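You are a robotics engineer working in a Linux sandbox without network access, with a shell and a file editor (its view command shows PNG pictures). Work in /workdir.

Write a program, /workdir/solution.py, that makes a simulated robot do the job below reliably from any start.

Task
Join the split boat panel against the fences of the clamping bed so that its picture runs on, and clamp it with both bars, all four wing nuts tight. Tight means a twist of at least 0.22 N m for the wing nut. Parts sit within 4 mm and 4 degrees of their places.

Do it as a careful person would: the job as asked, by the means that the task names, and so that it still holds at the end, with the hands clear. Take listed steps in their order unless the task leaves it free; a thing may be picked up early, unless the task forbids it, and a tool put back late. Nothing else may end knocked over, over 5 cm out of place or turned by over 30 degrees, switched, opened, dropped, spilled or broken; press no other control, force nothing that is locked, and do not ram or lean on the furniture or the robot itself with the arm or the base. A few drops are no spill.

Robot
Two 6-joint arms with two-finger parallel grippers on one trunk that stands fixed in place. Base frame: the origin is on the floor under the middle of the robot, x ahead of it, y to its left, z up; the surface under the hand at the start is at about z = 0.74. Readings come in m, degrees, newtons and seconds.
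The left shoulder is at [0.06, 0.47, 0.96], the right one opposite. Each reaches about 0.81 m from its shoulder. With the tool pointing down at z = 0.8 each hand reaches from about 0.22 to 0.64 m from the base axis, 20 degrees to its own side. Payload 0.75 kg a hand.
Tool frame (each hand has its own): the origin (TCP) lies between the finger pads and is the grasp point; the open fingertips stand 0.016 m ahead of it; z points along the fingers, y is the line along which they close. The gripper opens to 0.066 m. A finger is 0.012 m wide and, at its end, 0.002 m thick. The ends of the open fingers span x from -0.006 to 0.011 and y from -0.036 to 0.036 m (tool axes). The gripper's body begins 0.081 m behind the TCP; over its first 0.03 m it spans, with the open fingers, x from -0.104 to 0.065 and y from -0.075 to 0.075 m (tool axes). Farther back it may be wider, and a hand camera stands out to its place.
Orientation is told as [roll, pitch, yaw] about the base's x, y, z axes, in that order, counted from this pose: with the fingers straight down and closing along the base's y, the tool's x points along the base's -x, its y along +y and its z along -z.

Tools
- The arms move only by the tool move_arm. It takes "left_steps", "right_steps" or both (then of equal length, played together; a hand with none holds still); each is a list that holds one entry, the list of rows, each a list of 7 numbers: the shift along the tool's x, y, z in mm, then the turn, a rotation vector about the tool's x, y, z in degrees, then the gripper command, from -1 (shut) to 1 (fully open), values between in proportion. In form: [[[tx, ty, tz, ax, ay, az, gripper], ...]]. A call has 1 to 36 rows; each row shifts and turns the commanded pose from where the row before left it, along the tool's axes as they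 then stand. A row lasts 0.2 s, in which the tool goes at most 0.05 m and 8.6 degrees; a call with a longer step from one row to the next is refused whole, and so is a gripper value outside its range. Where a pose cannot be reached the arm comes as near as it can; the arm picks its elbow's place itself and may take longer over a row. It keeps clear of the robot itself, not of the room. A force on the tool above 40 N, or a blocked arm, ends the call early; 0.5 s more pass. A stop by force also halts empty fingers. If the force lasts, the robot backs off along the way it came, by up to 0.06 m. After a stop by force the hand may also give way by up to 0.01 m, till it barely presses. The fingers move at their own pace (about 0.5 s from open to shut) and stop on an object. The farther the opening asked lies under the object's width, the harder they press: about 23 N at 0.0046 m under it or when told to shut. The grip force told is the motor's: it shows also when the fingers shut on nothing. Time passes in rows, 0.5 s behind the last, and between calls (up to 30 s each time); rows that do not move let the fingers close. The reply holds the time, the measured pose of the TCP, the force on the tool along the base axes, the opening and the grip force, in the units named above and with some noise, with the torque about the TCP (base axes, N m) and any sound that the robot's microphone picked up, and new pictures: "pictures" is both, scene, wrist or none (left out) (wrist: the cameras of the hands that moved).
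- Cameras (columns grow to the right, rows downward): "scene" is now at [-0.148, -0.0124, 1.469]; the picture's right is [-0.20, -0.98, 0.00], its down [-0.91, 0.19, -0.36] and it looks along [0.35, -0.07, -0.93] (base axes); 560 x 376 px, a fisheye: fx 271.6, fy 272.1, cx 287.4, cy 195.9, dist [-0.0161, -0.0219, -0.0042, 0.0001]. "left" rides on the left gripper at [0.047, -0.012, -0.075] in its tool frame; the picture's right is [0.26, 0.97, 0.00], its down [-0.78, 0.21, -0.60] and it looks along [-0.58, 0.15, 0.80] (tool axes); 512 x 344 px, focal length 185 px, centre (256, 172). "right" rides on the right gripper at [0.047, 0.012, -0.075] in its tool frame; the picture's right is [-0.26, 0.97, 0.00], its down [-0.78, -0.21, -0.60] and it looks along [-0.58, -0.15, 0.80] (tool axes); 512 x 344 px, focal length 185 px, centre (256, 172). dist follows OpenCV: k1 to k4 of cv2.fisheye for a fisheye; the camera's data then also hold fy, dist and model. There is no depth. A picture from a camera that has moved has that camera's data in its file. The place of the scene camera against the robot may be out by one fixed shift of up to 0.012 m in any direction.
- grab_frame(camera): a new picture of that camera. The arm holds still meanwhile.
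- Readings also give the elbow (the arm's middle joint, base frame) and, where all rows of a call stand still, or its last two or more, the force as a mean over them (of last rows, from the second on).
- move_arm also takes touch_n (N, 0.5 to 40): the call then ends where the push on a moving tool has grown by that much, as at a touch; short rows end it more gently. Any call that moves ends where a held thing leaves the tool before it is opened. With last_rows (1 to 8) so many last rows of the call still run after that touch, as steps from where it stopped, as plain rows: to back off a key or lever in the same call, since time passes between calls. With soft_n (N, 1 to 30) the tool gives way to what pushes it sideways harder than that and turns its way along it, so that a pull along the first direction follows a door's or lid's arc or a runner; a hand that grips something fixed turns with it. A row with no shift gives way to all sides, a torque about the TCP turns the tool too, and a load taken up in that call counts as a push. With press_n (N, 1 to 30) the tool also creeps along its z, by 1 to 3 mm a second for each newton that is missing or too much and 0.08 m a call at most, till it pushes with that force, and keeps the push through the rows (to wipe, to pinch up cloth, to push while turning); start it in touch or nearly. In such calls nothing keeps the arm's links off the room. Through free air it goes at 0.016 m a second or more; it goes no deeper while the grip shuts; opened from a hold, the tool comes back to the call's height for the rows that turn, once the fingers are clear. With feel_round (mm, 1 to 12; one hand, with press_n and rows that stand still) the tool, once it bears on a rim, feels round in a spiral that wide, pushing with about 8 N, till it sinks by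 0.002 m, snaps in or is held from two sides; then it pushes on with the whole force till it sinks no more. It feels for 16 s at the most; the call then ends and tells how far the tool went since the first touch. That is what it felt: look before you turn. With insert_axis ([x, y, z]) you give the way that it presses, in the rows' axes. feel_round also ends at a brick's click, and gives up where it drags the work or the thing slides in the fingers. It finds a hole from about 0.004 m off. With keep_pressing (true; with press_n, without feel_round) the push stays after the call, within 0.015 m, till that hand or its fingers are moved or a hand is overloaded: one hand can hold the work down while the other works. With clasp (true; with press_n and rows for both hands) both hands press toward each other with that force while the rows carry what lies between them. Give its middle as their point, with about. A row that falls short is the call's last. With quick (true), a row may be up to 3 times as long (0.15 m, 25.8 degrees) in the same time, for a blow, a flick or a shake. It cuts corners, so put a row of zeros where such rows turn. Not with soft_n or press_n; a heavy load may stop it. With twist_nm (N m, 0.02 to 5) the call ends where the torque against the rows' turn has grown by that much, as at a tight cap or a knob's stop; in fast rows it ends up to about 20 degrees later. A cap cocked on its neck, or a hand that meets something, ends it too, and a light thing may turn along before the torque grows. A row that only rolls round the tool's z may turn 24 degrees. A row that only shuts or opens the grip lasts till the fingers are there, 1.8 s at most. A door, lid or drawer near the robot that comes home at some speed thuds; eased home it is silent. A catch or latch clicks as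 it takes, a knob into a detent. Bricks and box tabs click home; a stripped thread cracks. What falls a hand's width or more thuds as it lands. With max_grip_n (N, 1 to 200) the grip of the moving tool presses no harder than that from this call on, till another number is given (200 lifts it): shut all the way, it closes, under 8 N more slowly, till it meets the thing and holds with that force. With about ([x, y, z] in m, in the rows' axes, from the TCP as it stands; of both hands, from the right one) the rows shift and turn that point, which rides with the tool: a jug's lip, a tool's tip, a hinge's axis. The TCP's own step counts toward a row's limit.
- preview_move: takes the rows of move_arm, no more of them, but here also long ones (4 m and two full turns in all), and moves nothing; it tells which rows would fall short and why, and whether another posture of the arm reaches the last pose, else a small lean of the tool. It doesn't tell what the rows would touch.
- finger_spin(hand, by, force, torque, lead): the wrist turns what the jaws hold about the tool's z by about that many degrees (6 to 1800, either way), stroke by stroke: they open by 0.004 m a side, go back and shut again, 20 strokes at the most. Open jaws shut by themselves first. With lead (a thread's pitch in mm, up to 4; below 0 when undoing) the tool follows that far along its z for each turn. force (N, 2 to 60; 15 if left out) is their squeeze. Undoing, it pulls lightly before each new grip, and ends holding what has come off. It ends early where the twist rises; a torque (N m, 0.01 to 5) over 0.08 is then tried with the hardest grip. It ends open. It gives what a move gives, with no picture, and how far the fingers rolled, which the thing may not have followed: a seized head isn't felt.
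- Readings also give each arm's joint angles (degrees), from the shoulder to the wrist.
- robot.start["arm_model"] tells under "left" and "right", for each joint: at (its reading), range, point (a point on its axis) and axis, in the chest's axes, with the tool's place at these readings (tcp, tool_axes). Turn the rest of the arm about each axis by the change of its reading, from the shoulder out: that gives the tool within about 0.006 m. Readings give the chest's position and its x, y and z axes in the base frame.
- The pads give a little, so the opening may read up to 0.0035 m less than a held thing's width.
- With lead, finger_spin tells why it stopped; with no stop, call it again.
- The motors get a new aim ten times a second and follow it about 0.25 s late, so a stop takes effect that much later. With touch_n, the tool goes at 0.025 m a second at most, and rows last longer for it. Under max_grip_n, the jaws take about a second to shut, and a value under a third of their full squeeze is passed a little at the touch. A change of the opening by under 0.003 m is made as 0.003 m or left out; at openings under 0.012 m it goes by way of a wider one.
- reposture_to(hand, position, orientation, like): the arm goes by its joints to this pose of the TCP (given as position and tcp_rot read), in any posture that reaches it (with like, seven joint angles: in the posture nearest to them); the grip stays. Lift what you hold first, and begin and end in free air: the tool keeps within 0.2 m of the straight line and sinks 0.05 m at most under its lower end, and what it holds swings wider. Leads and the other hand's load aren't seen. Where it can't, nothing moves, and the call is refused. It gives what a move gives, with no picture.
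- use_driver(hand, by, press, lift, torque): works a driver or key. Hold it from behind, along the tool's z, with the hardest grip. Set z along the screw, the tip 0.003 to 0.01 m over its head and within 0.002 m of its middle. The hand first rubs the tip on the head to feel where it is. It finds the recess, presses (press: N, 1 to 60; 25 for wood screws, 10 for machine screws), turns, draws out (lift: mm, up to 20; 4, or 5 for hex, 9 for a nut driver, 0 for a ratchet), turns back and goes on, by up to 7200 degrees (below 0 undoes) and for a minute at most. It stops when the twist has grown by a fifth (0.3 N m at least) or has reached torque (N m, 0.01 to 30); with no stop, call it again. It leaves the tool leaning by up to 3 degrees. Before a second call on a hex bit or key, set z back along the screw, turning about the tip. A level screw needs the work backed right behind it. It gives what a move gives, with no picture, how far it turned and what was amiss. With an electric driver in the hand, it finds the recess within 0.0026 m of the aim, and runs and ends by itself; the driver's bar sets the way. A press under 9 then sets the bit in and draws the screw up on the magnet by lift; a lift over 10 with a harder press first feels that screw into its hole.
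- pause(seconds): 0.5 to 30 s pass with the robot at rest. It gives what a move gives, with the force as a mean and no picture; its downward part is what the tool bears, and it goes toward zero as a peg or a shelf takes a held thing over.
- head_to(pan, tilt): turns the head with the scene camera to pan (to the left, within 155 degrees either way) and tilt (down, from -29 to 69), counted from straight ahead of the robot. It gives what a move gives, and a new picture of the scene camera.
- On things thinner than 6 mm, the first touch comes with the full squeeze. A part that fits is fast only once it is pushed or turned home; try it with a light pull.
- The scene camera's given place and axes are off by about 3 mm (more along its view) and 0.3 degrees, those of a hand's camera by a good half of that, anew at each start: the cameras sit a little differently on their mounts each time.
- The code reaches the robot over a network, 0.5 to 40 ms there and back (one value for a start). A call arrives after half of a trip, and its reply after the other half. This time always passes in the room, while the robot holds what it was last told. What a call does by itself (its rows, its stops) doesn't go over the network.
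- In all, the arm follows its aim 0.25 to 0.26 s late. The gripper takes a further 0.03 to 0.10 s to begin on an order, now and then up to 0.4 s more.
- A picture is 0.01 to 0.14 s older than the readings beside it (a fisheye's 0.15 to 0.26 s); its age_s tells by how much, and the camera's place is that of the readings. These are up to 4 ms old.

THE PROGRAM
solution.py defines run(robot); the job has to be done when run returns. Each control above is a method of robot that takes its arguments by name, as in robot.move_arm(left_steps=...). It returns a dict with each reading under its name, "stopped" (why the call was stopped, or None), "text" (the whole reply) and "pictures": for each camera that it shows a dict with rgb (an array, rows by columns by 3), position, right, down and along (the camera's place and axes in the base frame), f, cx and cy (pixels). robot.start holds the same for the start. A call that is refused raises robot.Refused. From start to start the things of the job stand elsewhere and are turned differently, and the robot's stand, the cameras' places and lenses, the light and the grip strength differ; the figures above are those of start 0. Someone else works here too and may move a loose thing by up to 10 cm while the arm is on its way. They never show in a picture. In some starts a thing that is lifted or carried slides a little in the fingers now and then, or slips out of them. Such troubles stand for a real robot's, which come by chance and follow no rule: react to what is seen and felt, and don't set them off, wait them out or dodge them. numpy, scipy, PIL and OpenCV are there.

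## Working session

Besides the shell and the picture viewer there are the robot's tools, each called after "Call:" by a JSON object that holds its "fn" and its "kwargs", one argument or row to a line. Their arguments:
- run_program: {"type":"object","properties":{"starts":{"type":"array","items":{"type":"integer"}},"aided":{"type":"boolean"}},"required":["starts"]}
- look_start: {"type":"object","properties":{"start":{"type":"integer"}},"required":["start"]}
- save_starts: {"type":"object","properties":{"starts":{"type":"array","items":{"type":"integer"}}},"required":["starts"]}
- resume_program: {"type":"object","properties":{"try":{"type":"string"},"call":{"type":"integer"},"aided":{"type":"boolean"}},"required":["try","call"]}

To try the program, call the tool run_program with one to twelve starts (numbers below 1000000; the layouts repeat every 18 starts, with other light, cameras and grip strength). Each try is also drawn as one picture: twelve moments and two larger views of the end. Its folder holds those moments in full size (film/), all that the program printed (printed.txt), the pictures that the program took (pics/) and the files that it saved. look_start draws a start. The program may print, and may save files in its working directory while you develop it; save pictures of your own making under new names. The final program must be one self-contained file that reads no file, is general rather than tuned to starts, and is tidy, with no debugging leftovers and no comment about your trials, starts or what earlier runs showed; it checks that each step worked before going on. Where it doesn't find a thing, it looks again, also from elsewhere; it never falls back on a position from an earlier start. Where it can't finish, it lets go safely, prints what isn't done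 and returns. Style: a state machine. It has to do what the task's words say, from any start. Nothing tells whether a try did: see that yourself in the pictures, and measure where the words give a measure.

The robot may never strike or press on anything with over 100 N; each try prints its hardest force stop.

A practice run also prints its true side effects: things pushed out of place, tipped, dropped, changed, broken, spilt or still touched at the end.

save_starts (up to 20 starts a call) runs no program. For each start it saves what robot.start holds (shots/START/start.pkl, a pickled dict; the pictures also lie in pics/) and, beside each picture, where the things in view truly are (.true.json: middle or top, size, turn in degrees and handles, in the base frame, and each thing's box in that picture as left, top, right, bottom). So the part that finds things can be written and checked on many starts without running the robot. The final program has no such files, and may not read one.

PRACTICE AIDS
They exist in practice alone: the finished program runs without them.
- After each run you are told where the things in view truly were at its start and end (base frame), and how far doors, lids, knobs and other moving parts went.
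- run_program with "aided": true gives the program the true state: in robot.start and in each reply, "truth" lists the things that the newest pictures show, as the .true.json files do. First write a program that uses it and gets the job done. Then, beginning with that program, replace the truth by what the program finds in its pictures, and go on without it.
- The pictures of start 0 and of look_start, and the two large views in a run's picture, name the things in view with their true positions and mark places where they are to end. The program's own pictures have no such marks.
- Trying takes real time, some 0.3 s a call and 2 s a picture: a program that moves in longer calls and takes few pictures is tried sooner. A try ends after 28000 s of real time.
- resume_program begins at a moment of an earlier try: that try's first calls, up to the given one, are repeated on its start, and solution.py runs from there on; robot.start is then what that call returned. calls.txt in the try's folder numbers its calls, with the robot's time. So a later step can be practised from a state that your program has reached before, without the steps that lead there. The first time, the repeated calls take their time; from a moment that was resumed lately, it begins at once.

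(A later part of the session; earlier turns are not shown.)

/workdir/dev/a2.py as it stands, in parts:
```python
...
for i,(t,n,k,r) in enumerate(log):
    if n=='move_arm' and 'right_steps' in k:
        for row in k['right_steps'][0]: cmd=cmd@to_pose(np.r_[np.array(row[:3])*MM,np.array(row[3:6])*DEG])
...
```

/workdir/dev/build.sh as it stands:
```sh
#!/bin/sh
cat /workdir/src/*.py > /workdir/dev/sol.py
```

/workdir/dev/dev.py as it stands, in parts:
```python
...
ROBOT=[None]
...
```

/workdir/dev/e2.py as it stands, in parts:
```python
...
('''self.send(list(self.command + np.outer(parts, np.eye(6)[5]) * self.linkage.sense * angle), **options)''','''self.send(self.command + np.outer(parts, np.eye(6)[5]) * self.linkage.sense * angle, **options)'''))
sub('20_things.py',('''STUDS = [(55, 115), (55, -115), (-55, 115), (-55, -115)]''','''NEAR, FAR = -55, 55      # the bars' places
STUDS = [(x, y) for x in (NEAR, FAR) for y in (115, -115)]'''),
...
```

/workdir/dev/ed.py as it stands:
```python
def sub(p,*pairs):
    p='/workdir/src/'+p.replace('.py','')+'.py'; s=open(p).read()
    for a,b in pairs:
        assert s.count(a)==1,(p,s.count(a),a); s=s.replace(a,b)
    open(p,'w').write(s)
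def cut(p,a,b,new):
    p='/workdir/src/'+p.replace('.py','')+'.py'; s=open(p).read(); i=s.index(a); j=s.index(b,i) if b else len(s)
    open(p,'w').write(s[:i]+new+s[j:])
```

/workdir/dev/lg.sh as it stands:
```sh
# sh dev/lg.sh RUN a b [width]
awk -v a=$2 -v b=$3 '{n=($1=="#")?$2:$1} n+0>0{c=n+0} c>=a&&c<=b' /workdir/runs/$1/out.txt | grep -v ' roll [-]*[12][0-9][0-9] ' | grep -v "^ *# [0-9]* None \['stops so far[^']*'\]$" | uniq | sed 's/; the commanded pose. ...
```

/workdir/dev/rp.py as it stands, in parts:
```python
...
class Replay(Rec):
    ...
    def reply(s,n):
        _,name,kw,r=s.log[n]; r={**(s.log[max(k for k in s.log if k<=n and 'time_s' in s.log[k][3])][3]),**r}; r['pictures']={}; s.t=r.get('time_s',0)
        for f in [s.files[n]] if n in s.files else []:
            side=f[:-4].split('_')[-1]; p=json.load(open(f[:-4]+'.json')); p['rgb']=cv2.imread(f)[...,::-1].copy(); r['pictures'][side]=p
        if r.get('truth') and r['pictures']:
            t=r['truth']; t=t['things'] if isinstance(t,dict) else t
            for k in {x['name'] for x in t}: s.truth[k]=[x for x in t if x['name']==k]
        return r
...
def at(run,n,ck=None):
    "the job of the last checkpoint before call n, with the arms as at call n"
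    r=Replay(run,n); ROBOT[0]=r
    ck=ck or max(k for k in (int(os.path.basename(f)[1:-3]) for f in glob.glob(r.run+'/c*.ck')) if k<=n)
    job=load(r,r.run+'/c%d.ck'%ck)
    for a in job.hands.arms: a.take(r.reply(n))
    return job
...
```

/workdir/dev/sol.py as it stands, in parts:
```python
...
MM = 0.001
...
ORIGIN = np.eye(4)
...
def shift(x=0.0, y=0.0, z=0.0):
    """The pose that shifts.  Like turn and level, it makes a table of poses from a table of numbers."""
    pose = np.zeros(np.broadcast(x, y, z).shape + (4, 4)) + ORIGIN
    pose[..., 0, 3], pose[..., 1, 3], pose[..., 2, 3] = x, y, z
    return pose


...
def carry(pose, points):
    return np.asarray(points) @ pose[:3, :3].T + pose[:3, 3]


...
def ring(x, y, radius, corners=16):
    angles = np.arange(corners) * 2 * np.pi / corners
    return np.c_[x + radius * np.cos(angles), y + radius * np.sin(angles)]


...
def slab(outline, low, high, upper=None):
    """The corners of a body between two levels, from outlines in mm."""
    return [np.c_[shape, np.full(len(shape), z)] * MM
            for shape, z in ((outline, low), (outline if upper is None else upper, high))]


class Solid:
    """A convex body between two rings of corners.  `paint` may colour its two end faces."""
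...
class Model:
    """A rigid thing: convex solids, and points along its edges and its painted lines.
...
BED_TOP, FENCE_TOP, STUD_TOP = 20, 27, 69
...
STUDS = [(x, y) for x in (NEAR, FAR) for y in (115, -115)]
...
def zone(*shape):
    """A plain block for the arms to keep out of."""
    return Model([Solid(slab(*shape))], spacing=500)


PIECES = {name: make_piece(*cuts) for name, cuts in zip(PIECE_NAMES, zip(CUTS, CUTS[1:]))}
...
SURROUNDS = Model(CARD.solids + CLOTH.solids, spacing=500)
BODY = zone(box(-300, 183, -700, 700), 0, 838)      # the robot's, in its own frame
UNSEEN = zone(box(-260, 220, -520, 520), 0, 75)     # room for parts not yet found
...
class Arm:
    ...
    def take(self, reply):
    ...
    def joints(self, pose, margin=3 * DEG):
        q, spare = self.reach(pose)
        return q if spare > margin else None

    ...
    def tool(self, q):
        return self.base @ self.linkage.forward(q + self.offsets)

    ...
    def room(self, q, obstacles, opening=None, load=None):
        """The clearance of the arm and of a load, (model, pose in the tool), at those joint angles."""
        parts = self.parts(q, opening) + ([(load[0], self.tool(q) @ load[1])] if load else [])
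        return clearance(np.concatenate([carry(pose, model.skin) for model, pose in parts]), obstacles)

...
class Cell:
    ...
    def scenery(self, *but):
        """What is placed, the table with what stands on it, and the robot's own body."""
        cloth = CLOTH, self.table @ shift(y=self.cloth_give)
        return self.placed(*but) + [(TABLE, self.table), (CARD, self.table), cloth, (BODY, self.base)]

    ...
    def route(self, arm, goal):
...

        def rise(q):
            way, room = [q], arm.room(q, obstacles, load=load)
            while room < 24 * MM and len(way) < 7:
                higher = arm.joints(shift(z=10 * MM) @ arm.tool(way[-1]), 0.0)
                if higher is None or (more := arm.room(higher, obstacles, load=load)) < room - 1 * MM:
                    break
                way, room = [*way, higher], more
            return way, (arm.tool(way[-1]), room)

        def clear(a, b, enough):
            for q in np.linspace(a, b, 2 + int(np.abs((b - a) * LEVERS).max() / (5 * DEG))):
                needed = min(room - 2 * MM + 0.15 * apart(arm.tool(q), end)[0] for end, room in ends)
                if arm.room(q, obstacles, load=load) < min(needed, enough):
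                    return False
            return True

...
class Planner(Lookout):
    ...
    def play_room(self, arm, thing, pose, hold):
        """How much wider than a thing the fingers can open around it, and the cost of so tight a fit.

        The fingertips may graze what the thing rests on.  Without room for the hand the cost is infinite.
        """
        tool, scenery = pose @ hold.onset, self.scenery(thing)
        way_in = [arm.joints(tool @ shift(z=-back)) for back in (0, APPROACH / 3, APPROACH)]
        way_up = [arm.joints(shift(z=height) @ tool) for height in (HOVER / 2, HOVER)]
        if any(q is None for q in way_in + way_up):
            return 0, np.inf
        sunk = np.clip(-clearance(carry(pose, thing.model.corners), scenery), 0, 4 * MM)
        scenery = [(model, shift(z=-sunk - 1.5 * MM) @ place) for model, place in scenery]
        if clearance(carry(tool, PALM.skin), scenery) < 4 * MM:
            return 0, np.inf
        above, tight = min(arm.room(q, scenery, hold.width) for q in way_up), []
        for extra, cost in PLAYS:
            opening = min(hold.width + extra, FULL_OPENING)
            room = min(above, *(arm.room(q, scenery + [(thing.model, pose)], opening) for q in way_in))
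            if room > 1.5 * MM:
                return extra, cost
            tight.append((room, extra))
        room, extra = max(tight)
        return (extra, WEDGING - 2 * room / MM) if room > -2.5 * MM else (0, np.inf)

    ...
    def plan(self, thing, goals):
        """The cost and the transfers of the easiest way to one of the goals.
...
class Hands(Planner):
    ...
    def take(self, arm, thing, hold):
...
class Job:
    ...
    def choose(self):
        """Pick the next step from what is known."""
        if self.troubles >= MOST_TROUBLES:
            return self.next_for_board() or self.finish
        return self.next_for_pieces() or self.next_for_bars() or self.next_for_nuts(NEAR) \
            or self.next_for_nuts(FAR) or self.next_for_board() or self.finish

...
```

```bash
cd /workdir/dev; cat > /tmp/e.py <<'E'
from ed import *
cut('50_cell','        def rise(q):','        def clear(a, b','''        def rise(q):
            way, rooms = [], []
            while q is not None and len(way) < 7 and all(rooms[0] - 4 * MM < room < 24 * MM for room in rooms):
                way.append(q)
                rooms.append(arm.room(q, obstacles, load=load))
                q = arm.joints(shift(z=10 * MM) @ arm.tool(q), 0.0)
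            best = np.argmax(rooms + np.arange(len(way)) * 0.5 * MM)
            return way[:best + 1], (arm.tool(way[best]), rooms[best])

''')
sub('20_things',('BODY = zone(','''STUD_ZONES = Model([Solid(slab(ring(x, y, 8, 8), BED_TOP, STUD_TOP + 4)) for x, y in STUDS], spacing=500)
BODY = zone('''))
sub('60_plan',('''        scenery = [(model, shift(z=-sunk - 1.5 * MM) @ place) for model, place in scenery]
''','''        scenery = [(model, shift(z=-sunk - 1.5 * MM) @ place) for model, place in scenery]
        if thing.name in PIECES and pose is not thing.pose:
            scenery.append((STUD_ZONES, ORIGIN))
'''))
E
python3 - < /tmp/e.py; sh build.sh; cat > /tmp/s.py <<'E'
from rp import *
import dev,re; dev.VERBOSE=False
for run in('049_start117','049_start125','052_start137','052_start135','052_start133','052_start126'):
    d='/workdir/runs/'+run
    for l in [l for l in open(d+'/out.txt') if ' plan sprig' in l or ' plan sun' in l]:
        n=int(l.split()[0]); job=at(run,n); job.choose(); home = PIECES[job.thing.name][1]
        print('OLD',l[11:].strip()); job.hands.plan(job.thing,[([shift(-6 * MM, -gap * MM) @ home], gap / 30) for gap in (14, 20, 27)])
E
python3 - < /tmp/s.py | sed 's/plan \([a-z]*\) piece ([^)]*)/\1/' | cut -c1-170
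```

```text
OLD sun 8.1 r w41 29>29 (-4.8,37.5,30.0|0.0/0.0)
  65   120 sun 8.1 r w41 29>29 (-4.8,37.5,30.0|0.0/0.0)
OLD sprig 20.1 l w40 49>50 (-35.0,25.0,50.0|-15.0/0.0) ; r w42 29>29 (-4.8,-87.9,30.0|0.0/0.0)
 187   329 sprig 22.1 l w40 49>50 (-35.0,25.0,50.0|-15.0/0.0) ; r w42 40>40 (-4.8,-87.9,30.0|0.0/0.0)
OLD sprig 7.3 r w42 29>29 (-4.8,-87.9,30.0|0.0/0.0)
 205   356 sprig 8.6 r w42 29>29 (-4.8,-87.9,30.0|0.0/0.0)
OLD sun 5.1 r w40 9>10 (-4.8,50.5,30.0|0.0/0.0)
  64   116 sun 5.1 r w40 9>10 (-4.8,50.5,30.0|0.0/0.0)
OLD sprig 10.9 l w42 0>0 (-70.0,200.0,10.0|15.0/0.0) ; r w42 29>29 (-4.8,-87.9,30.0|0.0/0.0)
 161   288 sprig 11.4 l w42 0>0 (-70.0,200.0,10.0|15.0/0.0) ; r w42 29>29 (-4.8,-80.9,30.0|0.0/0.0)
OLD sprig 6.4 r w41 20>20 (-4.8,-87.9,30.0|0.0/0.0)
 177   312 sprig 6.9 r w42 29>29 (-4.8,-80.9,30.0|0.0/0.0)
OLD sun 11.9 r w40 19>20 (-70.0,-50.0,30.7|-15.0/0.0) ; l w41 29>29 (-4.8,50.5,30.0|0.0/0.0)
  64   126 sun 11.9 r w40 19>20 (-70.0,-50.0,30.7|-15.0/0.0) ; l w41 29>29 (-4.8,50.5,30.0|0.0/0.0)
OLD sun 6.3 l w41 29>29 (-4.8,50.5,30.0|0.0/0.0)
  78   168 sun 6.3 l w41 29>29 (-4.8,50.5,30.0|0.0/0.0)
OLD sprig 13.0 l w41 19>20 (-70.0,0.0,50.0|0.0/0.0) ; r w41 20>20 (-4.8,-87.9,30.0|0.0/0.0)
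 203   372 sprig 13.3 l w41 19>20 (-70.0,0.0,50.0|0.0/0.0) ; r w42 29>29 (-4.8,-80.9,30.0|0.0/0.0)
OLD sprig 6.4 r w41 20>20 (-4.8,-87.9,30.0|0.0/0.0)
 218   396 sprig 6.8 r w42 29>29 (-4.8,-80.9,30.0|0.0/0.0)
OLD sun 8.0 r w41 29>29 (-4.8,37.5,30.0|0.0/0.0)
  65   122 sun 8.0 r w41 29>29 (-4.8,37.5,30.0|0.0/0.0)
OLD sprig 15.5 l w40 40>40 (-70.0,0.0,50.0|-30.0/0.0) ; r w42 20>20 (-4.8,-74.9,30.0|0.0/0.0)
 201   350 sprig 15.9 l w40 40>40 (-70.0,0.0,50.0|-30.0/0.0) ; r w42 20>20 (-4.8,-87.9,30.0|0.0/0.0)
OLD sprig 5.8 r w42 20>20 (-4.8,-74.9,30.0|0.0/0.0)
 217   380 sprig 6.2 r w42 20>20 (-4.8,-87.9,30.0|0.0/0.0)
OLD sun 9.6 r w41 39>40 (-4.8,37.5,30.0|0.0/0.0)
  64   133 sun 9.6 r w41 39>40 (-4.8,37.5,30.0|0.0/0.0)
OLD sprig 11.3 l w42 10>9 (-70.0,0.0,50.0|90.0/0.0) ; r w41 10>10 (-4.8,-80.9,30.0|0.0/0.0)
 145   292 sprig 11.3 l w42 10>9 (-70.0,0.0,50.0|90.0/0.0) ; r w42 10>10 (-4.8,-80.9,30.0|0.0/0.0)
OLD sprig 5.4 r w41 10>10 (-4.8,-80.9,30.0|0.0/0.0)
 161   321 sprig 5.4 r w42 10>10 (-4.8,-80.9,30.0|0.0/0.0)
OLD sun 9.6 r w40 10>10 (-70.0,-25.0,30.0|75.0/0.0) ; l w40 0>0 (-4.8,50.5,30.0|0.0/0.0)
  63   116 sun 9.6 r w40 10>10 (-70.0,-25.0,30.0|75.0/0.0) ; l w40 0>0 (-4.8,50.5,30.0|0.0/0.0)
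OLD sun 4.8 l w40 0>0 (-4.8,50.5,30.0|0.0/0.0)
  78   160 sun 4.8 l w40 0>0 (-4.8,50.5,30.0|0.0/0.0)
OLD sprig 6.7 l w41 19>20 (-4.8,-74.9,30.0|0.0/0.0)
 173   296 sprig 7.3 l w42 19>20 (-4.8,-74.9,30.0|0.0/0.0)
```

```bash
cd /workdir; sh dev/lg.sh 052_start127 620 660 250 | grep -v "register\|aimed" | cut -c1-210 | head -24; cd dev; cat > /tmp/s.py <<'E'
from rp import *
import dev; dev.VERBOSE=False
job=at('052_start127',630); h=job.hands; arm=h.arms[1]; r=ROBOT[0]
for k in range(631,644):
    rep=r.reply(k); arm.take(rep); kw=r.log[k][2]; rows=np.array(kw.get('right_steps',[[[0]*7]])[0])
    print(k,r.log[k][1][:4],len(rows),rows[:,:3].sum(0).round(1),'%.2f'%rows[-1,6],carry(arm.pose,FINGERTIPS).round(4)/MM,'w %.1f'%(arm.width/MM),arm.force,str(rep['stopped'])[:70])
E
python3 - < /tmp/s.py | cut -c1-200
```

```text
 621 1092 dip from [ 56.31 -114.05 75.57] asked 63.0 got [ 54.55 -115.58 67.6 ] F [-6.2 -4.9 5.7] w 17.3
 622 1095 guide asked (54.6,-115.6,64.6|135.1/0.7) got (54.2,-115.2,67.4|135.7/0.8) F [-16.3 -14.5 2.7] tw 0.06
 623 1096 dip from [ 54.25 -115.22 67.42] asked 74.4 got [ 54.37 -114.02 70.62] F [12.5 10. -9.4] w 17.3
 626 1101 settle [-1.69 -0.62 -3.98] 0.8
 627 1101 grip change [ 0.12 -0.1 0.07 0.65 2.31 0.96] s0.43 n55 w 17.3 (53.9,-115.3,70.7|-165.6/1.7) TRUE (55,115,76|-106/1) (53,-115,82|15/1) (-55,116,73|-30/1) (-57,-114,73|-98/1)
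 632 1106 dip from [ 55.16 -115.28 68.41] asked 63.0 got [ 55.55 -115.44 68.03] F [-16.6 -11.9 -3.3] w 17.3
 633 1108 guide asked (55.6,-115.4,65.0|135.0/2.4) got (56.6,-114.4,68.4|135.7/2.8) F [-19.8 -16.2 -7.7] tw 0.08
 634 1110 dip from [ 56.63 -114.44 68.41] asked 75.4 got [ 57.02 -112.34 74.36] F [ 16.6 16.1 -10.6] w 17.2
 # 636 stopped in row 3 (right hand): the force on the tool passed its limit at 40 N (the readings are from after the stop)
Trouble: the right arm was stopped: stopped in row 3 (right hand): the force on the tool passed its limit at 40 N (the readings are from after the stop)
 636 1113 recover s0.43 n55
 638 1120 settle [ 0.15 0.38 -0.16] 0.4
 639 1122 settle [ 0.75 -0.39 0.51] 0.1
 640 1123 let go (1.7,-194.9,2.5|29.9/0.3)
 645 1131 bench moved (-1.9,-2.0,0.1|-0.2/0.1) s0.79 n328 now [467.36 2.89] [0.471, 0.004, 0.786]
 653 1146 identify win(4.1,-193.5,0.8|31.2/0.4)
 657 1154 identify win(4.0,-193.7,0.9|-149.5/0.8)
 657 1154 plan wing nut (4.0,-193.7,0.9|-149.5/0.8) 4.8 r w18 0>0 (55.0,-115.0,69.0|15.0/0.0)
 659 1162 track wing nut (3.7,-193.2,1.2|-149.8/0.6) s0.91 n121 TRUE (56,114,74|-106/0) (1,-194,12|-150/0) (-54,115,72|-30/0) (-56,-115,72|-98/0)
 660 1164 settle [0.56 0.91 1.12] 0.2
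631 move 2 [ 0.8  0.  -0. ] -1.00 [  53.2 -114.9   71.5] w 17.3 [  0.6   1.8 -13.4] None
632 move 3 [-13.5   3.4  29.8] -1.00 [  53.6 -115.1   71.1] w 17.3 [-16.6 -11.9  -3.3] None
633 move 9 [ 3.6 -6.5 -1.1] -1.00 [  55.2 -111.8   71.5] w 17.2 [-19.8 -16.2  -7.7] None
634 move 4 [  6.2  -8.6 -37.7] -1.00 [  55.6 -109.7   77.5] w 17.2 [ 16.6  16.1 -10.6] None
635 move 9 [-2.1  8.   2. ] -1.00 [  54.9 -113.9   72.2] w 17.3 [ 16.6  15.3 -12.6] None
636 move 3 [-1.6  0.6 -6.2] -1.00 [  53.2 -114.9   72. ] w 17.3 [ 0.4 -0.6 -3.1] stopped in row 3 (right hand): the force on the tool passed its limit 
637 move 27 [34.6 55.6 44.2] -1.00 [   0.3 -193.6   29.1] w 17.3 [-11.3  -7.3   2.1] None
638 move 4 [-3.8 -1.7 14. ] -1.00 [   2.4 -192.8   14.6] w 17.3 [-11.9  -6.9   3. ] None
639 move 4 [ 2.2 -1.3 11.7] -1.00 [   3.1 -193.6    6.3] w 17.3 [-4.3 -2.7  3.3] None
640 move 4 [-0.3  2.2  7.4] -1.00 [   4.1 -193.1    5.3] w 17.2 [-7.2 -4.3 11.3] None
641 move 1 [0. 0. 0.] -0.19 [   4.4 -192.7    1.3] w 27.4 [4.4 1.8 7.5] None
642 move 3 [ -9.6  -0.5 -64.5] -0.19 [  12.  -191.2   36.7] w 27.2 [ 0.   0.7 -5.9] None
643 move 11 [ 207.5 -259.6 -193.2] -0.19 [-108.8 -477.9  243.3] w 27.2 [10.1  0.4  0.8] None
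```

```bash
cd /workdir; ls; wc -l src/*.py; cat src/70_clamp.py
```

```text
cases
dev
layouts.txt
pics
runs
shots
solution.py
src
src_bak1
src_bak2
src_bak3
src_bak4
src_bak5
src_bak6
src_bak7
src_bak8
start0
v
   115 src/00_head.py
   126 src/10_solids.py
   144 src/20_things.py
   174 src/30_vision.py
    60 src/32_search.py
   182 src/34_find.py
   298 src/40_arm.py
   232 src/50_cell.py
   159 src/55_keep.py
   201 src/60_plan.py
   138 src/65_hands.py
   232 src/70_clamp.py
   315 src/90_job.py
  2376 total
# ------------------------------------------------------------------------------------ clamping

BAR_TOP = (BED_TOP + 2 * THICK) * MM
UNDERSIDE = -THICK / 2 * MM * Z
HOLES = UNDERSIDE + np.outer((-115, 115), X) * MM
ENGAGED = 4 * MM            # a stud that is this deep in a hole has found it
TAPS = np.r_[[(0, 0)], ring(0, 0, 1.3, 6)[[0, 3, 1, 4, 2, 5]], ring(0, 0, 2.4, 10)] * MM
FIRST_TURN = np.arange(0, 61, 15) * DEG     # of a nut in the fingers that set it on
FINGERTIPS = np.array([0, 0, 15.5]) * MM
FORK_OPENING = 28 * MM
FORK_PLAY = 42 * DEG        # from the middle between a nut's wings to the touch of a wing
STROKE_END = np.pi / 2 + FORK_PLAY / 2
SNUG, TIGHT = 0.22, 0.5     # N m
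FREE_STROKES, MOST_STROKES = 9, 20      # half turns of a nut from the top of its stud


def stud_under(nut):
    """The place of the stud on which a nut sits; None for a loose nut."""
    if nut.known and nut.pose[2, 2] > 0.9 and nut.pose[2, 3] > BAR_TOP - 6 * MM:
        return next((stud for stud in STUDS if np.linalg.norm(nut.pose[:2, 3] / MM - stud) < 5), None)
    return None


def fork_pose(arm, stud, lean):
    """The tool over a stud, leaning away from the shoulder, with the fingertips beside the nut."""
    wings = np.r_[np.multiply(stud, MM), BAR_TOP + 19 * MM]
    tool = aim(wings, heading(wings - arm.shoulder), lean)
    return tool @ shift(z=min(8 * MM, 14 * MM - 26 * MM * np.sin(lean)) / np.cos(lean) - FINGERTIPS[2])


def fork_drift(arm, place):
    return carry(arm.pose, FINGERTIPS) - carry(place, FINGERTIPS)


class Clamper(Hands):
    """Puts the bars and the nuts on the studs, and turns the nuts."""

    def ask_help(self, arm, point):
        """Bring the other hand's camera to look at a point; whether it has a place for that."""
        try:
            self.look_at(self.other(arm), point, 0.18)
        except Trouble:
            return False
        return True

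    def hover(self, arm, goal, helped):
        """Hold the load just over a pose and measure it there."""
        arm.settle(shift(z=6 * MM) @ goal @ inverse(arm.load.grip), 2 * MM)
        self.measure_grip(arm, helped)

    def tap(self, arm, goal, point, depth):
        """Lower the load through a pose, aiming with one of its points; how far that sinks beneath."""
        spot, height = carry(arm.load.grip, point), carry(goal, point)[2]
        arm.take_aim(goal @ inverse(arm.load.grip), spot)
        return height - arm.dip(spot, height - depth)

    def guide(self, arm, poses, speed=4 * MM):
        """Lead the load, which touches something, through those of these poses that are in reach; whether it went."""
        way = [arm.q]
        for pose in poses:
            q = arm.joints(pose @ inverse(arm.load.grip), 0.0)
            if q is not None and np.abs(q - way[-1]).max() < 90 * DEG:
                way.append(q)
        return not arm.play(way, speed, rest=1, touching=True)['stopped']

    def work_in(self, arm, helped):
        """Swing the held bar to and fro on its studs' tops; how deep they then are in its two holes."""
        for angle in (2, -4, 2):
            arm.roll(angle * DEG, 1 * DEG)
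        arm.dip(carry(arm.load.grip, UNDERSIDE), (STUD_TOP - 9) * MM)
        self.measure_grip(arm, helped)
        return STUD_TOP * MM - carry(arm.pose @ arm.load.grip, HOLES)[:, 2]

    def lay_on_studs(self, arm, entry):
        """Lower the held bar over its studs from the pose `entry`, in which it meets them."""
        bar = arm.load
        seat = level(carry(entry, UNDERSIDE)[0], 0, BAR_TOP - THICK / 2 * MM, heading(entry[:3, 0]))
        self.bring(arm, shift(z=20 * MM) @ entry)
        helped = self.ask_help(arm, seat[:3, 3] + (0, np.sign(self.other(arm).shoulder[1]) * 0.1, 0.03))
        for miss in TAPS[:7]:
            self.hover(arm, entry, helped)
            self.tap(arm, shift(*miss) @ entry, UNDERSIDE, 6 * MM)
            if self.work_in(arm, helped).min() > ENGAGED:
                start = arm.pose @ bar.grip
                if self.guide(arm, [blend(start, seat, part) for part in (0.3, 0.6, 1)]) or self.guide(arm, [seat]):
                    arm.dip(carry(bar.grip, UNDERSIDE), BAR_TOP - (THICK + 2) * MM)
                return self.let_go(arm, seat)
            if not any(self.guide(arm, [shift(z=12 * MM) @ entry]) for _ in range(2)):
                break
        raise Trouble('the bar does not go over its studs')

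    def start_nut(self, arm, entry):
        """Set the held nut on a stud's top at the pose `entry` and turn it till the thread catches."""
        nut, stud = arm.load, entry[:3, 3]
        nut.strokes, nut.seatings, nut.tight = 0, 0, False
        self.bring(arm, shift(z=20 * MM) @ entry)
        for miss in TAPS:
            self.hover(arm, entry, False)
            self.tap(arm, shift(*miss) @ entry, np.zeros(3), 6 * MM)
            seated = shift(z=-3 * MM) @ arm.pose @ nut.grip
            self.guide(arm, seated @ turn(2, -FIRST_TURN[1:]), 8 * MM)
            low = (arm.pose @ nut.grip)[2, 3]
            if arm.dip(nut.grip[:3, 3], low + 7 * MM) < low + 2.5 * MM:
                arm.dip(nut.grip[:3, 3], low)
                return self.let_go(arm, level(*stud - 2 * MM * Z, heading((arm.pose @ nut.grip)[:3, 0])))
        raise Trouble('the wing nut does not catch on its stud')

    def fork_place(self, stud):
        """The cost, arm and pose in which the fingers can turn a nut like a fork: upright, the elbow well bent."""
        options = [(np.inf, None, None)]
        for lean, arm in itertools.product(np.arange(0, 31, 2) * DEG, self.arms):
            tool = fork_pose(arm, stud, lean)
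            if (q := arm.joints(tool, 10 * DEG)) is not None and arm.joints(tool @ shift(z=-APPROACH)) is not None:
                cost = (lean / (7 * DEG)) ** 2 + (max(52 * DEG - q[2], 0) / (12 * DEG)) ** 2 - 0.01 * q[2]
                options.append((cost, arm, tool))
        return min(options, key=lambda option: option[0])

    def overreach(self, x, slide=(0, 0)):
        """The cost of turning the more awkward of the nuts at x, after a slide of the work board."""
        return max(self.fork_place((x, y) + np.divide(slide, MM))[0] for _, y in STUDS[:2])

    def slide_board(self, bar, slide):
        """Take a bar that is on its studs by its middle, and slide the work board with it (ahead, to the left)."""
        motion = shift(*self.base[:3, :2] @ slide)
        options = [(max(arm.strain(pose @ hold.pose) for pose in (bar.pose, motion @ bar.pose)), arm, hold)
                   for arm in self.arms for hold in holds_of(BAR) if hold.firm and not hold.cost]
        _, arm, hold = min(options, key=lambda option: option[0])
        tightness, view = self.reach_for(arm, bar, hold)
        self.register(arm, view)
        self.grasp(arm, bar, hold, tightness)
        start = arm.pose
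        arm.haul(motion @ start)
        self.follow_bench(arm.pose @ inverse(start))
        arm.grip(hold.width + 16 * MM)
        self.withdraw(arm)
        self.check_bench()

    def find_wings(self, arm, nut):
        """See that a nut is on its stud, and how its wings stand."""
        view = self.register(arm, self.look(arm))
        x, y = np.multiply(stud_under(nut), MM)
        fits = [fit_pose([view], NUT, level(x, y, BAR_TOP + height * MM, yaw * DEG), belief((1, 1, 2), (2, 2, 15)),
                         self.placed(nut), (3, 2, 1, 1)) for yaw in range(0, 180, 30) for height in (1, 6)]
        best = max(fits, key=lambda fit: fit.share)
        if best.share < 0.5:
            nut.known = False
            raise Trouble('a wing nut is no longer on its stud')
        nut.pose = best.pose

    def set_fork(self, arm, place, nut):
        """Put the open fingers of a hand between a nut's wings."""
        self.call_on(arm).opening = FORK_OPENING
        self.travel(arm, arm.joints(place @ shift(z=-APPROACH) @ turn(2, -135 * DEG), 0.0), rest=2)
        self.find_wings(arm, nut)
        tool = place @ turn(2, wrap(heading(nut.pose[:3, 0] @ place[:3, :3]) + np.pi / 3, np.pi) - np.pi / 3)
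        arm.slide(tool @ shift(z=-APPROACH + 10 * MM))
        arm.settle(tool @ shift(z=-32 * MM), 2.5 * MM, 2)
        arm.settle(tool, 3 * MM, 1)
        arm.ease()
        self.centre_fork(arm, place, 1.5 * MM)

    def centre_fork(self, arm, place, within=2.5 * MM):
        """Bring the fingertips back to their place by the wrist, and by the shoulder if they are high or low."""
        for _ in range(3):
            drift = fork_drift(arm, place)
            drift[2] *= abs(drift[2]) > 3 * MM
            if np.linalg.norm(drift) < within:
                return
            q = arm.finely(shift(*-drift) @ arm.pose, FINGERTIPS)
            q[1] = q[1] if drift[2] else arm.q[1]
            arm.play([q], 4 * MM, rest=1, touching=True)
            arm.ease()

    def check_fork(self, arm, place, factor=1.0):
        if np.linalg.norm(fork_drift(arm, place) / (8, 8, 13)) > factor * MM:
            arm.opening = FORK_OPENING
            arm.roll(-FORK_PLAY / 2)
            raise Trouble('the fingers slip off a wing nut')

    def regrip(self, arm, place, way):
        """After a stroke (way 1: clockwise), take the fingers back round the outside of the wings."""
        self.check_fork(arm, place, 1.5)
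        arm.opening = 56 * MM
        arm.roll(-way * (np.pi + FORK_PLAY))
        self.centre_fork(arm, place)
        arm.grip(FORK_OPENING)
        if arm.width > FORK_OPENING + 4 * MM:
            raise Trouble('the fingers have closed on the wings of a nut')

    def stroke(self, arm, place, pace):
        """Turn a nut clockwise as far as the wrist goes; whether it has come tight."""
        if not arm.roll(STROKE_END - arm.rolled, pace, twist_nm=SNUG)['stopped']:
            return False
        self.centre_fork(arm, place)
        arm.opening = FORK_OPENING - 5 * MM     # the wings pry the fingers apart
        for _ in range(int((STROKE_END - arm.rolled) / (4 * DEG)) + 8):
            arm.roll(4 * DEG, rest=1)
            self.check_fork(arm, place)
            if arm.twist > TIGHT:
                if carry(arm.pose, FINGERTIPS)[2] < BAR_TOP + 4 * MM:
                    raise Trouble('the fingers have sunk onto the bar')
                return True
        return False

    def turn_nut(self, nut, strokes=MOST_STROKES, slack=0.0):
        """Turn a nut down till it is tight or has had that many strokes, and then back by the angle `slack`."""
        _, arm, place = self.fork_place(stud_under(nut))
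        if arm is None:
            raise Trouble('neither arm can turn a wing nut')
        self.set_fork(arm, place, nut)
        while not (seated := self.stroke(arm, place, (23 if nut.strokes <= FREE_STROKES else 8) * DEG)):
            nut.strokes += 1
            if nut.strokes % MOST_STROKES == 0:
                raise Trouble('a wing nut does not come tight')
            if nut.strokes == strokes:
                break
            self.regrip(arm, place, 1)
        nut.seatings, nut.tight = nut.seatings + seated, seated and not slack
        arm.opening = FORK_OPENING
        arm.roll(-FORK_PLAY)
        while slack > 0:
            sweep = np.clip(arm.rolled + STROKE_END - FORK_PLAY, 0, slack)
            arm.roll(-FORK_PLAY - sweep, 16 * DEG)
            slack -= sweep
            if slack > 0:
                self.regrip(arm, place, -1)
            else:
                arm.roll(FORK_PLAY)
        nut.pose = level(*nut.pose[:2, 3], BAR_TOP, heading(arm.pose[:3, 1]) + np.pi / 2)
        self.withdraw(arm)
```

```bash
cd /workdir; cat src/00_head.py src/40_arm.py
```

```text
"""Join the split boat panel on the clamping bed and clamp it with two bars and four wing nuts.

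The program is a state machine (class Job).  Beneath it lie models of the things, a fit of those
models to camera pictures, and a layer that plans and plays moves of the two soft arms.
Poses are 4 x 4 matrices in the bed's frame, in metres; the drawings of the things are in mm.
"""
import functools
import itertools
from dataclasses import dataclass, field, replace

import cv2
import numpy as np
from scipy.optimize import least_squares, linprog
from scipy.spatial.transform import Rotation

MM = 0.001
DEG = np.pi / 180
X, Y, Z = np.eye(3)
ORIGIN = np.eye(4)


# ------------------------------------------------------------------------------------ geometry

def shift(x=0.0, y=0.0, z=0.0):
    """The pose that shifts.  Like turn and level, it makes a table of poses from a table of numbers."""
    pose = np.zeros(np.broadcast(x, y, z).shape + (4, 4)) + ORIGIN
    pose[..., 0, 3], pose[..., 1, 3], pose[..., 2, 3] = x, y, z
    return pose


def turn(axis, angle):
    """The pose that turns about the x, y or z axis (0, 1, 2)."""
    i, j = (axis + 1) % 3, (axis + 2) % 3
    pose = np.zeros(np.shape(angle) + (4, 4)) + ORIGIN
    pose[..., i, i] = pose[..., j, j] = np.cos(angle)
    pose[..., j, i] = np.sin(angle)
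    pose[..., i, j] = -pose[..., j, i]
    return pose


def level(x, y, z, yaw):
    return shift(x, y, z) @ turn(2, yaw)


def to_pose(six):
    """The pose of a shift and a rotation vector."""
    pose = shift(*six[:3])
    pose[:3, :3] = cv2.Rodrigues(np.array(six[3:], float))[0]
    return pose


def to_six(pose):
    return np.r_[pose[:3, 3], Rotation.from_matrix(pose[:3, :3]).as_rotvec()]


def inverse(pose):
    back = np.eye(4)
    back[:3, :3] = pose[:3, :3].T
    back[:3, 3] = -pose[:3, :3].T @ pose[:3, 3]
    return back


def carry(pose, points):
    return np.asarray(points) @ pose[:3, :3].T + pose[:3, 3]


def frame(axes, origin):
    """The pose with the given (nearly orthogonal) axes and origin."""
    u, _, v = np.linalg.svd(np.array(axes, float).T)
    pose = shift(*origin)
    pose[:3, :3] = u @ v
    return pose


def apart(a, b):
    """Distance and angle between two poses."""
    cosine = (np.sum(a[:3, :3] * b[:3, :3]) - 1) / 2
    return np.linalg.norm(a[:3, 3] - b[:3, 3]), np.arccos(np.clip(cosine, -1, 1))


def blend(a, b, part):
    return a @ to_pose(to_six(inverse(a) @ b) * part)


def unit(vectors):
    return vectors / (np.linalg.norm(vectors, axis=-1, keepdims=True) + 1e-12)


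def wrap(angle, period=2 * np.pi):
    return (angle + period / 2) % period - period / 2


def heading(vector):
    return np.arctan2(vector[..., 1], vector[..., 0])


def lean_of(pose):
    """The angle between a pose's z axis and the vertical, up or down."""
    return np.arccos(np.minimum(np.abs(pose[..., 2, 2]), 1))


def every(*choices):
    """All combinations of the choices, one row of numbers for each list."""
    return np.array(list(itertools.product(*choices)), float).T


def box(x0, x1, y0, y1):
    return [(x0, y0), (x1, y0), (x1, y1), (x0, y1)]


def ring(x, y, radius, corners=16):
    angles = np.arange(corners) * 2 * np.pi / corners
    return np.c_[x + radius * np.cos(angles), y + radius * np.sin(angles)]


# ---------------------------------------------------------------------------------------- arms

DOWN = turn(1, np.pi)
OFFSET_DOUBT = np.array([1.2, 0.7, 0.7, 2.5, 2.5, 3.0]) * DEG
MOUNT_DOUBT = np.r_[[2 * MM] * 3, [0.15 * DEG] * 3]
FULL_OPENING = 0.066
PAD = np.array([4, 0, 11]) * MM      # where the fingers grip, in the tool's frame


class Trouble(Exception):
    """A step did not go as planned."""


def aim(point, azimuth, lean, roll=0.0):
    """The tool at a point, its fingers leaning from straight down toward an azimuth."""
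    return level(*point, azimuth) @ turn(1, np.pi - lean) @ turn(2, roll)


class Linkage:
    """The kinematics of one arm, taken from the robot's own description."""

    def __init__(self, start, side):
        model = start['arm_model'][side]
        points, axes, at = np.array(model['point']), np.array(model['axis']), np.array(model['at']) * DEG
        used = [0, 1, 3, 4, 5, 6]
        self.low, self.high = np.array(model['range'])[used].T * DEG
        self.low[2], self.high[2], self.low[4] = 22 * DEG, 150 * DEG, 9 * DEG
        self.sense = np.sign(axes[0, 2])
        self.shoulder = points[1] + start['chest position']
        upper = points[3] - points[1]
        self.upper, self.fore = np.linalg.norm(upper), np.linalg.norm(points[5] - points[3])
        self.hand = np.linalg.norm(model['tcp'] - points[5])
        self.crank = np.arctan2(upper @ np.cross(axes[1], Z), upper[2]) - at[1]

    def dead_band(self, q):
        """Half of each joint's dead band.  The shoulder's grows as the arm stretches out."""
        stretch = self.upper * np.sin(q[1] + self.crank) + self.fore * np.sin(q[1] + q[2])
        return np.array([0.12, 0.35 + 1.75 * stretch, 0.3, 0.1, 0.12, 0.08]) * DEG

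    def elbow(self, q):
        upper = level(*self.shoulder, self.sense * q[0]) @ turn(1, q[1] + self.crank)
        return upper @ shift(z=self.upper) @ turn(1, q[2] - self.crank)

    def forward(self, q):
        wrist = self.elbow(q) @ shift(z=self.fore) @ turn(2, self.sense * q[3]) @ turn(1, q[4])
        return wrist @ turn(2, self.sense * q[5]) @ shift(z=self.hand)

    def backward(self, pose):
        """The joint angles of a pose or of a table of poses, elbow up; NaN out of reach."""
        wrist = pose[..., :3, 3] - pose[..., :3, 2] * self.hand - self.shoulder
        cosine = (np.sum(wrist ** 2, -1) - self.upper ** 2 - self.fore ** 2) / (2 * self.upper * self.fore)
        bend, azimuth = np.arccos(np.where(np.abs(cosine) < 1, cosine, np.nan)), heading(wrist)
        slope = np.arctan2(np.hypot(wrist[..., 0], wrist[..., 1]), wrist[..., 2]) \
            - np.arctan2(self.fore * np.sin(bend), self.upper + self.fore * cosine)
        rest = turn(1, -slope - bend) @ turn(2, -azimuth) @ pose
        return np.stack([self.sense * azimuth, slope - self.crank, bend + self.crank,
                         self.sense * heading(rest[..., 2]), np.arccos(np.clip(rest[..., 2, 2], -1, 1)),
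                         self.sense * np.arctan2(rest[..., 2, 1], -rest[..., 2, 0])], -1)


class Arm:
    """One arm.  Poses are true ones: the readings mended by the calibration."""

    def __init__(self, robot, side):
        self.robot, self.side = robot, side
        self.linkage = Linkage(robot.start, side)
        self.base, self.offsets, self.mount = np.eye(4), np.zeros(6), np.zeros(6)
        self.take(robot.start)
        self.camera = inverse(self.read) @ View(robot.start['pictures'][side]).pose
        self.opening, self.load, self.tint = FULL_OPENING, None, np.zeros(3)
        self.restart()

    def take(self, reply):
        side = self.side
        self.read = shift(*reply[side + '_position'])
        self.read[:3, :3] = Rotation.from_euler('xyz', reply[side + '_tcp_rot'], degrees=True).as_matrix()
        self.read = self.read @ DOWN
        self.q = np.array(reply[side + '_joint angles'])[[0, 1, 3, 4, 5, 6]] * DEG
        self.width, self.squeeze = reply[side + '_width'], reply[side + '_finger_force']
        self.force, self.moment = (np.array(reply[side + name]) for name in ('_contact_force', '_moment'))
        exact = self.linkage.backward(self.read)
        if np.abs(exact - self.q).max() < 1 * DEG:
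            self.q = exact

    def restart(self):
        """The command begins anew from where the arm is."""
        self.command, self.slack, self.bias = self.q.copy(), np.zeros(6), np.zeros(6)

    def mend(self, q, offsets):
        return self.linkage.forward(q + offsets) @ inverse(self.linkage.forward(q))

    @property
    def pose(self):
        return self.base @ self.mend(self.q, self.offsets) @ self.read

    @property
    def shoulder(self):
        return carry(self.base, self.linkage.shoulder)

    def reach(self, pose):
        """The joint readings at which the tool has a pose, and how far they keep inside their ranges."""
        q = wrap(self.linkage.backward(inverse(self.base) @ pose) - self.offsets)
        spare = np.minimum(q - self.linkage.low, self.linkage.high - q) * (1, 2, 1, 1, 1, 1)
        return q, np.nan_to_num(spare.min(-1), nan=-1)

    def joints(self, pose, margin=3 * DEG):
        q, spare = self.reach(pose)
        return q if spare > margin else None

    def strain(self, poses):
        """How awkward each pose is for the arm; infinite where it is out of reach."""
        q, spare = self.reach(poses)
        cost = (lean_of(poses) / (45 * DEG)) ** 2 + 0.3 * (q[..., 3] / (60 * DEG)) ** 2 + 0.1 * (q[..., 5] / np.pi) ** 2
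        cost += (np.maximum(55 * DEG - q[..., 2], 0) / (25 * DEG)) ** 2 + np.maximum(1 - spare / (15 * DEG), 0) ** 2
        return np.where(spare > 5 * DEG, cost, np.inf)

    def tool(self, q):
        return self.base @ self.linkage.forward(q + self.offsets)

    def eye(self, pose):
        """The hand camera's pose when the tool has that one."""
        return pose @ self.camera @ to_pose(self.mount)

    def parts(self, q, opening=None):
        """The arm's far end as a list of (model, pose)."""
        tool, half = self.tool(q), (self.width if opening is None else opening) / 2
        return [*((model, tool @ shift(y=side * half)) for side, model in FINGERS.items()),
                (PALM, tool), (FOREARM, self.base @ self.linkage.elbow(q + self.offsets))]

    def room(self, q, obstacles, opening=None, load=None):
        """The clearance of the arm and of a load, (model, pose in the tool), at those joint angles."""
        parts = self.parts(q, opening) + ([(load[0], self.tool(q) @ load[1])] if load else [])
        return clearance(np.concatenate([carry(pose, model.skin) for model, pose in parts]), obstacles)

    def line(self, goal, start=None, step=10 * MM):
        """Joint angles along the straight way to a pose."""
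        start = self.pose if start is None else start
        distance, angle = apart(start, goal)
        count = int(max(distance / step, angle / (5 * DEG))) + 1
        way = []
        for part in np.arange(1, count + 1) / count:
            pose = blend(start, goal, part)
            pose[:3, 3] = start[:3, 3] + (goal[:3, 3] - start[:3, 3]) * part
            way.append(self.joints(pose, margin=0.0))
        if any(q is None for q in way) or np.abs(np.diff(way, axis=0)).max(initial=0) > 45 * DEG:
            raise Trouble(f'the {self.side} arm cannot go that way')
        return way

    def pace(self, way, speed, spin):
        """Spread a way of joint angles over rows."""
        way = [self.q, *way]
        fine = [self.q]
        for a, b in zip(way, way[1:]):
            count = int(np.abs(b - a).max() / (2 * DEG)) + 1
            fine += [a + (b - a) * part for part in np.arange(1, count + 1) / count]
        poses = [self.linkage.forward(q) for q in fine]
        rows = np.cumsum([0] + [np.max(np.divide(apart(a, b), (speed, spin))) + 1e-9
                                for a, b in zip(poses, poses[1:])])
        times = np.linspace(0, rows[-1], int(rows[-1]) + 2)[1:]
        return np.transpose([np.interp(times, rows, column) for column in np.transpose(fine)])

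    def play(self, way, speed=40 * MM, spin=8 * DEG, rest=0, touching=False, **options):
        """Follow a way of joint angles, taking up each joint's dead band where it turns round."""
        began, expected, commands = self.q, self.q, [self.command]
        for q in self.pace(way, speed, spin):
            moves = np.abs(q - expected) > 0.03 * DEG
            self.slack = np.where(moves, np.sign(q - expected) * self.linkage.dead_band(q), self.slack)
            expected = np.where(moves, q, expected)
            commands.append(np.where(moves, q + self.bias + self.slack, commands[-1]))
        reply = self.send(commands + commands[-1:] * rest, **options)
        if not touching and not reply['stopped']:
            lead, band, moved = self.command - self.q, self.linkage.dead_band(self.q), np.abs(self.q - began)
            shown = np.where(moved > np.minimum(band, 0.3 * DEG), lead - self.slack,
                             np.clip(self.bias, lead - band, lead + band))
            self.bias = self.bias + (shown - self.bias) * (1 if moved.max() > 10 * DEG else 0.7)
        return reply

    def send(self, commands, **options):
        """Play commanded joint angles as rows."""
        grip = float(np.clip(2 * self.opening / FULL_OPENING - 1, -1, 1))
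        rows, poses = [], [self.linkage.forward(q) for q in commands]
        for a, b in zip(poses, poses[1:]):
            step = to_six(inverse(a) @ b)
            turning = np.linalg.norm(step[3:]) / (8.5 * DEG)
            if np.linalg.norm(step[:5]) < 1e-6:
                step[:5], turning = 0, abs(step[5]) / (23.5 * DEG)
            count = int(max(np.linalg.norm(step[:3]) / 0.049, turning)) + 1
            for k in range(count):
                part = to_pose(np.r_[0, 0, 0, step[3:] * k / count])[:3, :3].T @ step[:3]
                rows.append([*(part / count / MM).tolist(), *(step[3:] / count / DEG).tolist(), grip])
        for first in range(0, len(rows), 36):
            reply = self.robot.move_arm(**{self.side + '_steps': [rows[first:first + 36]]}, **options)
            self.take(reply)
            if reply['stopped']:
                self.restart()
                return reply
            if any('out of reach' in name for name in reply):
                self.command = self.q + self.bias + self.slack
                return {**reply, 'stopped': 'a row fell short'}
        self.command = commands[-1]
        return reply

    def slide(self, goal, speed=20 * MM, **options):
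        """Go straight to a pose."""
        reply = self.play(self.line(goal), speed, **options)
        if reply['stopped']:
            raise Trouble(f'the {self.side} arm was stopped: {reply["stopped"]}')

    def settle(self, goal, within=1.5 * MM, tries=3):
        """Creep up to a pose until the readings agree with it; a few more tries if they are far from that."""
        miss = np.zeros(3)
        for attempt in range(tries + 3):
            distance, angle = apart(self.pose, goal)
            if distance < (within if attempt < tries else 5 * MM) and (angle < 1 * DEG or attempt >= tries):
                return
            last, miss = miss, goal[:3, 3] - self.pose[:3, 3]
            short = 0.35 * miss * (miss @ last < 0)     # after an overshoot
            self.slide(shift(*-short) @ goal, np.clip(distance / 2.5, 4 * MM, 12 * MM), rest=1)
        if apart(self.pose, goal)[0] > 8 * MM:
            raise Trouble(f'the {self.side} hand is held up')

    def haul(self, goal):
        """Drag what the fingers hold toward a pose, the command running ahead as far as it must; then ease off."""
        way = self.line(goal, step=15 * MM)
        for q in way + way[-1:] * 4:
            if apart(self.pose, goal)[0] > 5 * MM:
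                if self.send(np.linspace(self.command, self.command + q - self.q, 4))['stopped']:
                    break
        self.ease(4)

    def ease(self, rows=1):
        """Take the command to the middle of the dead bands, so that the arm stays put when it is shaken."""
        self.send(np.linspace(self.command, self.q + self.bias, rows + 1))
        self.slack = np.zeros(6)

    def finely(self, goal, point):
        """Joint angles that put a point of the tool where a pose has it, by wrist and shoulder alone."""
        free = np.eye(6)[[1, 3, 4, 5]]

        def error(change):
            tool = self.tool(self.q + change @ free)
            return np.r_[carry(tool, point) - carry(goal, point), 0.1 * to_six(tool @ inverse(goal))[5]]

        guess = free @ (self.reach(goal)[0] - self.q)
        return self.q + least_squares(error, np.nan_to_num(guess), method='lm').x @ free

    def take_aim(self, goal, point, within=0.2 * MM, tries=4):
        """Turn the wrist so that lowering the shoulder will bring a point of the tool to its place."""
        for _ in range(tries):
            q = self.finely(goal, point)
            if np.abs(q - self.q)[3:].max() < within / self.linkage.hand:
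                return
            self.play([np.r_[self.q[:3], q[3:]]], 4 * MM, rest=1)

    def dip(self, point, height, speed=3 * MM):
        """Bring a point of the tool toward a height by the shoulder alone; the height that it gets to."""
        here = carry(self.pose, point)
        q = self.q + np.eye(6)[1] * (here[2] - height) / np.linalg.norm((here - self.shoulder)[:2])
        self.play([q], speed, rest=1, touching=True)
        return carry(self.pose, point)[2]

    def roll(self, angle, pace=23 * DEG, rest=0, **options):
        """Turn the hand about its fingers by the last joint alone; above 0 is clockwise from above."""
        parts = np.r_[np.linspace(0, 1, 2 + int(abs(angle) / pace)), np.ones(rest)]
        return self.send(self.command + np.outer(parts, np.eye(6)[5]) * self.linkage.sense * angle, **options)

    @property
    def rolled(self):
        return self.linkage.sense * self.q[5]

    @property
    def twist(self):
        """The torque against a clockwise roll."""
        return -self.moment @ self.read[:3, 2]

    def grip(self, opening, rest=1, **options):
        self.opening = opening
        return self.send([self.command] * (1 + rest), **options)

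    def look(self, in_the_way):
        """A picture of the hand's camera, with the fingers and these other parts masked."""
        view = View(self.robot.grab_frame(camera=self.side)['pictures'][self.side])
        view.read, view.q = view.pose, self.q
        view.pose = self.base @ self.camera_pose(view, self.offsets, self.mount)
        covered = np.zeros(view.free.shape, np.uint8)
        for model, pose in self.parts(self.q)[:2] + in_the_way:
            for solid in model.solids:
                corners = carry(inverse(view.pose) @ pose, solid.corners)
                if corners[:, 2].min() > 5 * MM:
                    outline = np.clip(view.pixels(corners), -9999, 9999).astype(np.int32)
                    cv2.fillConvexPoly(covered, cv2.convexHull(outline), 1)
        view.free = cv2.dilate(covered, np.ones((7, 7), np.uint8)) == 0
        return view

    def camera_pose(self, view, offsets, mount):
        return self.mend(view.q, offsets) @ view.read @ to_pose(mount)
```

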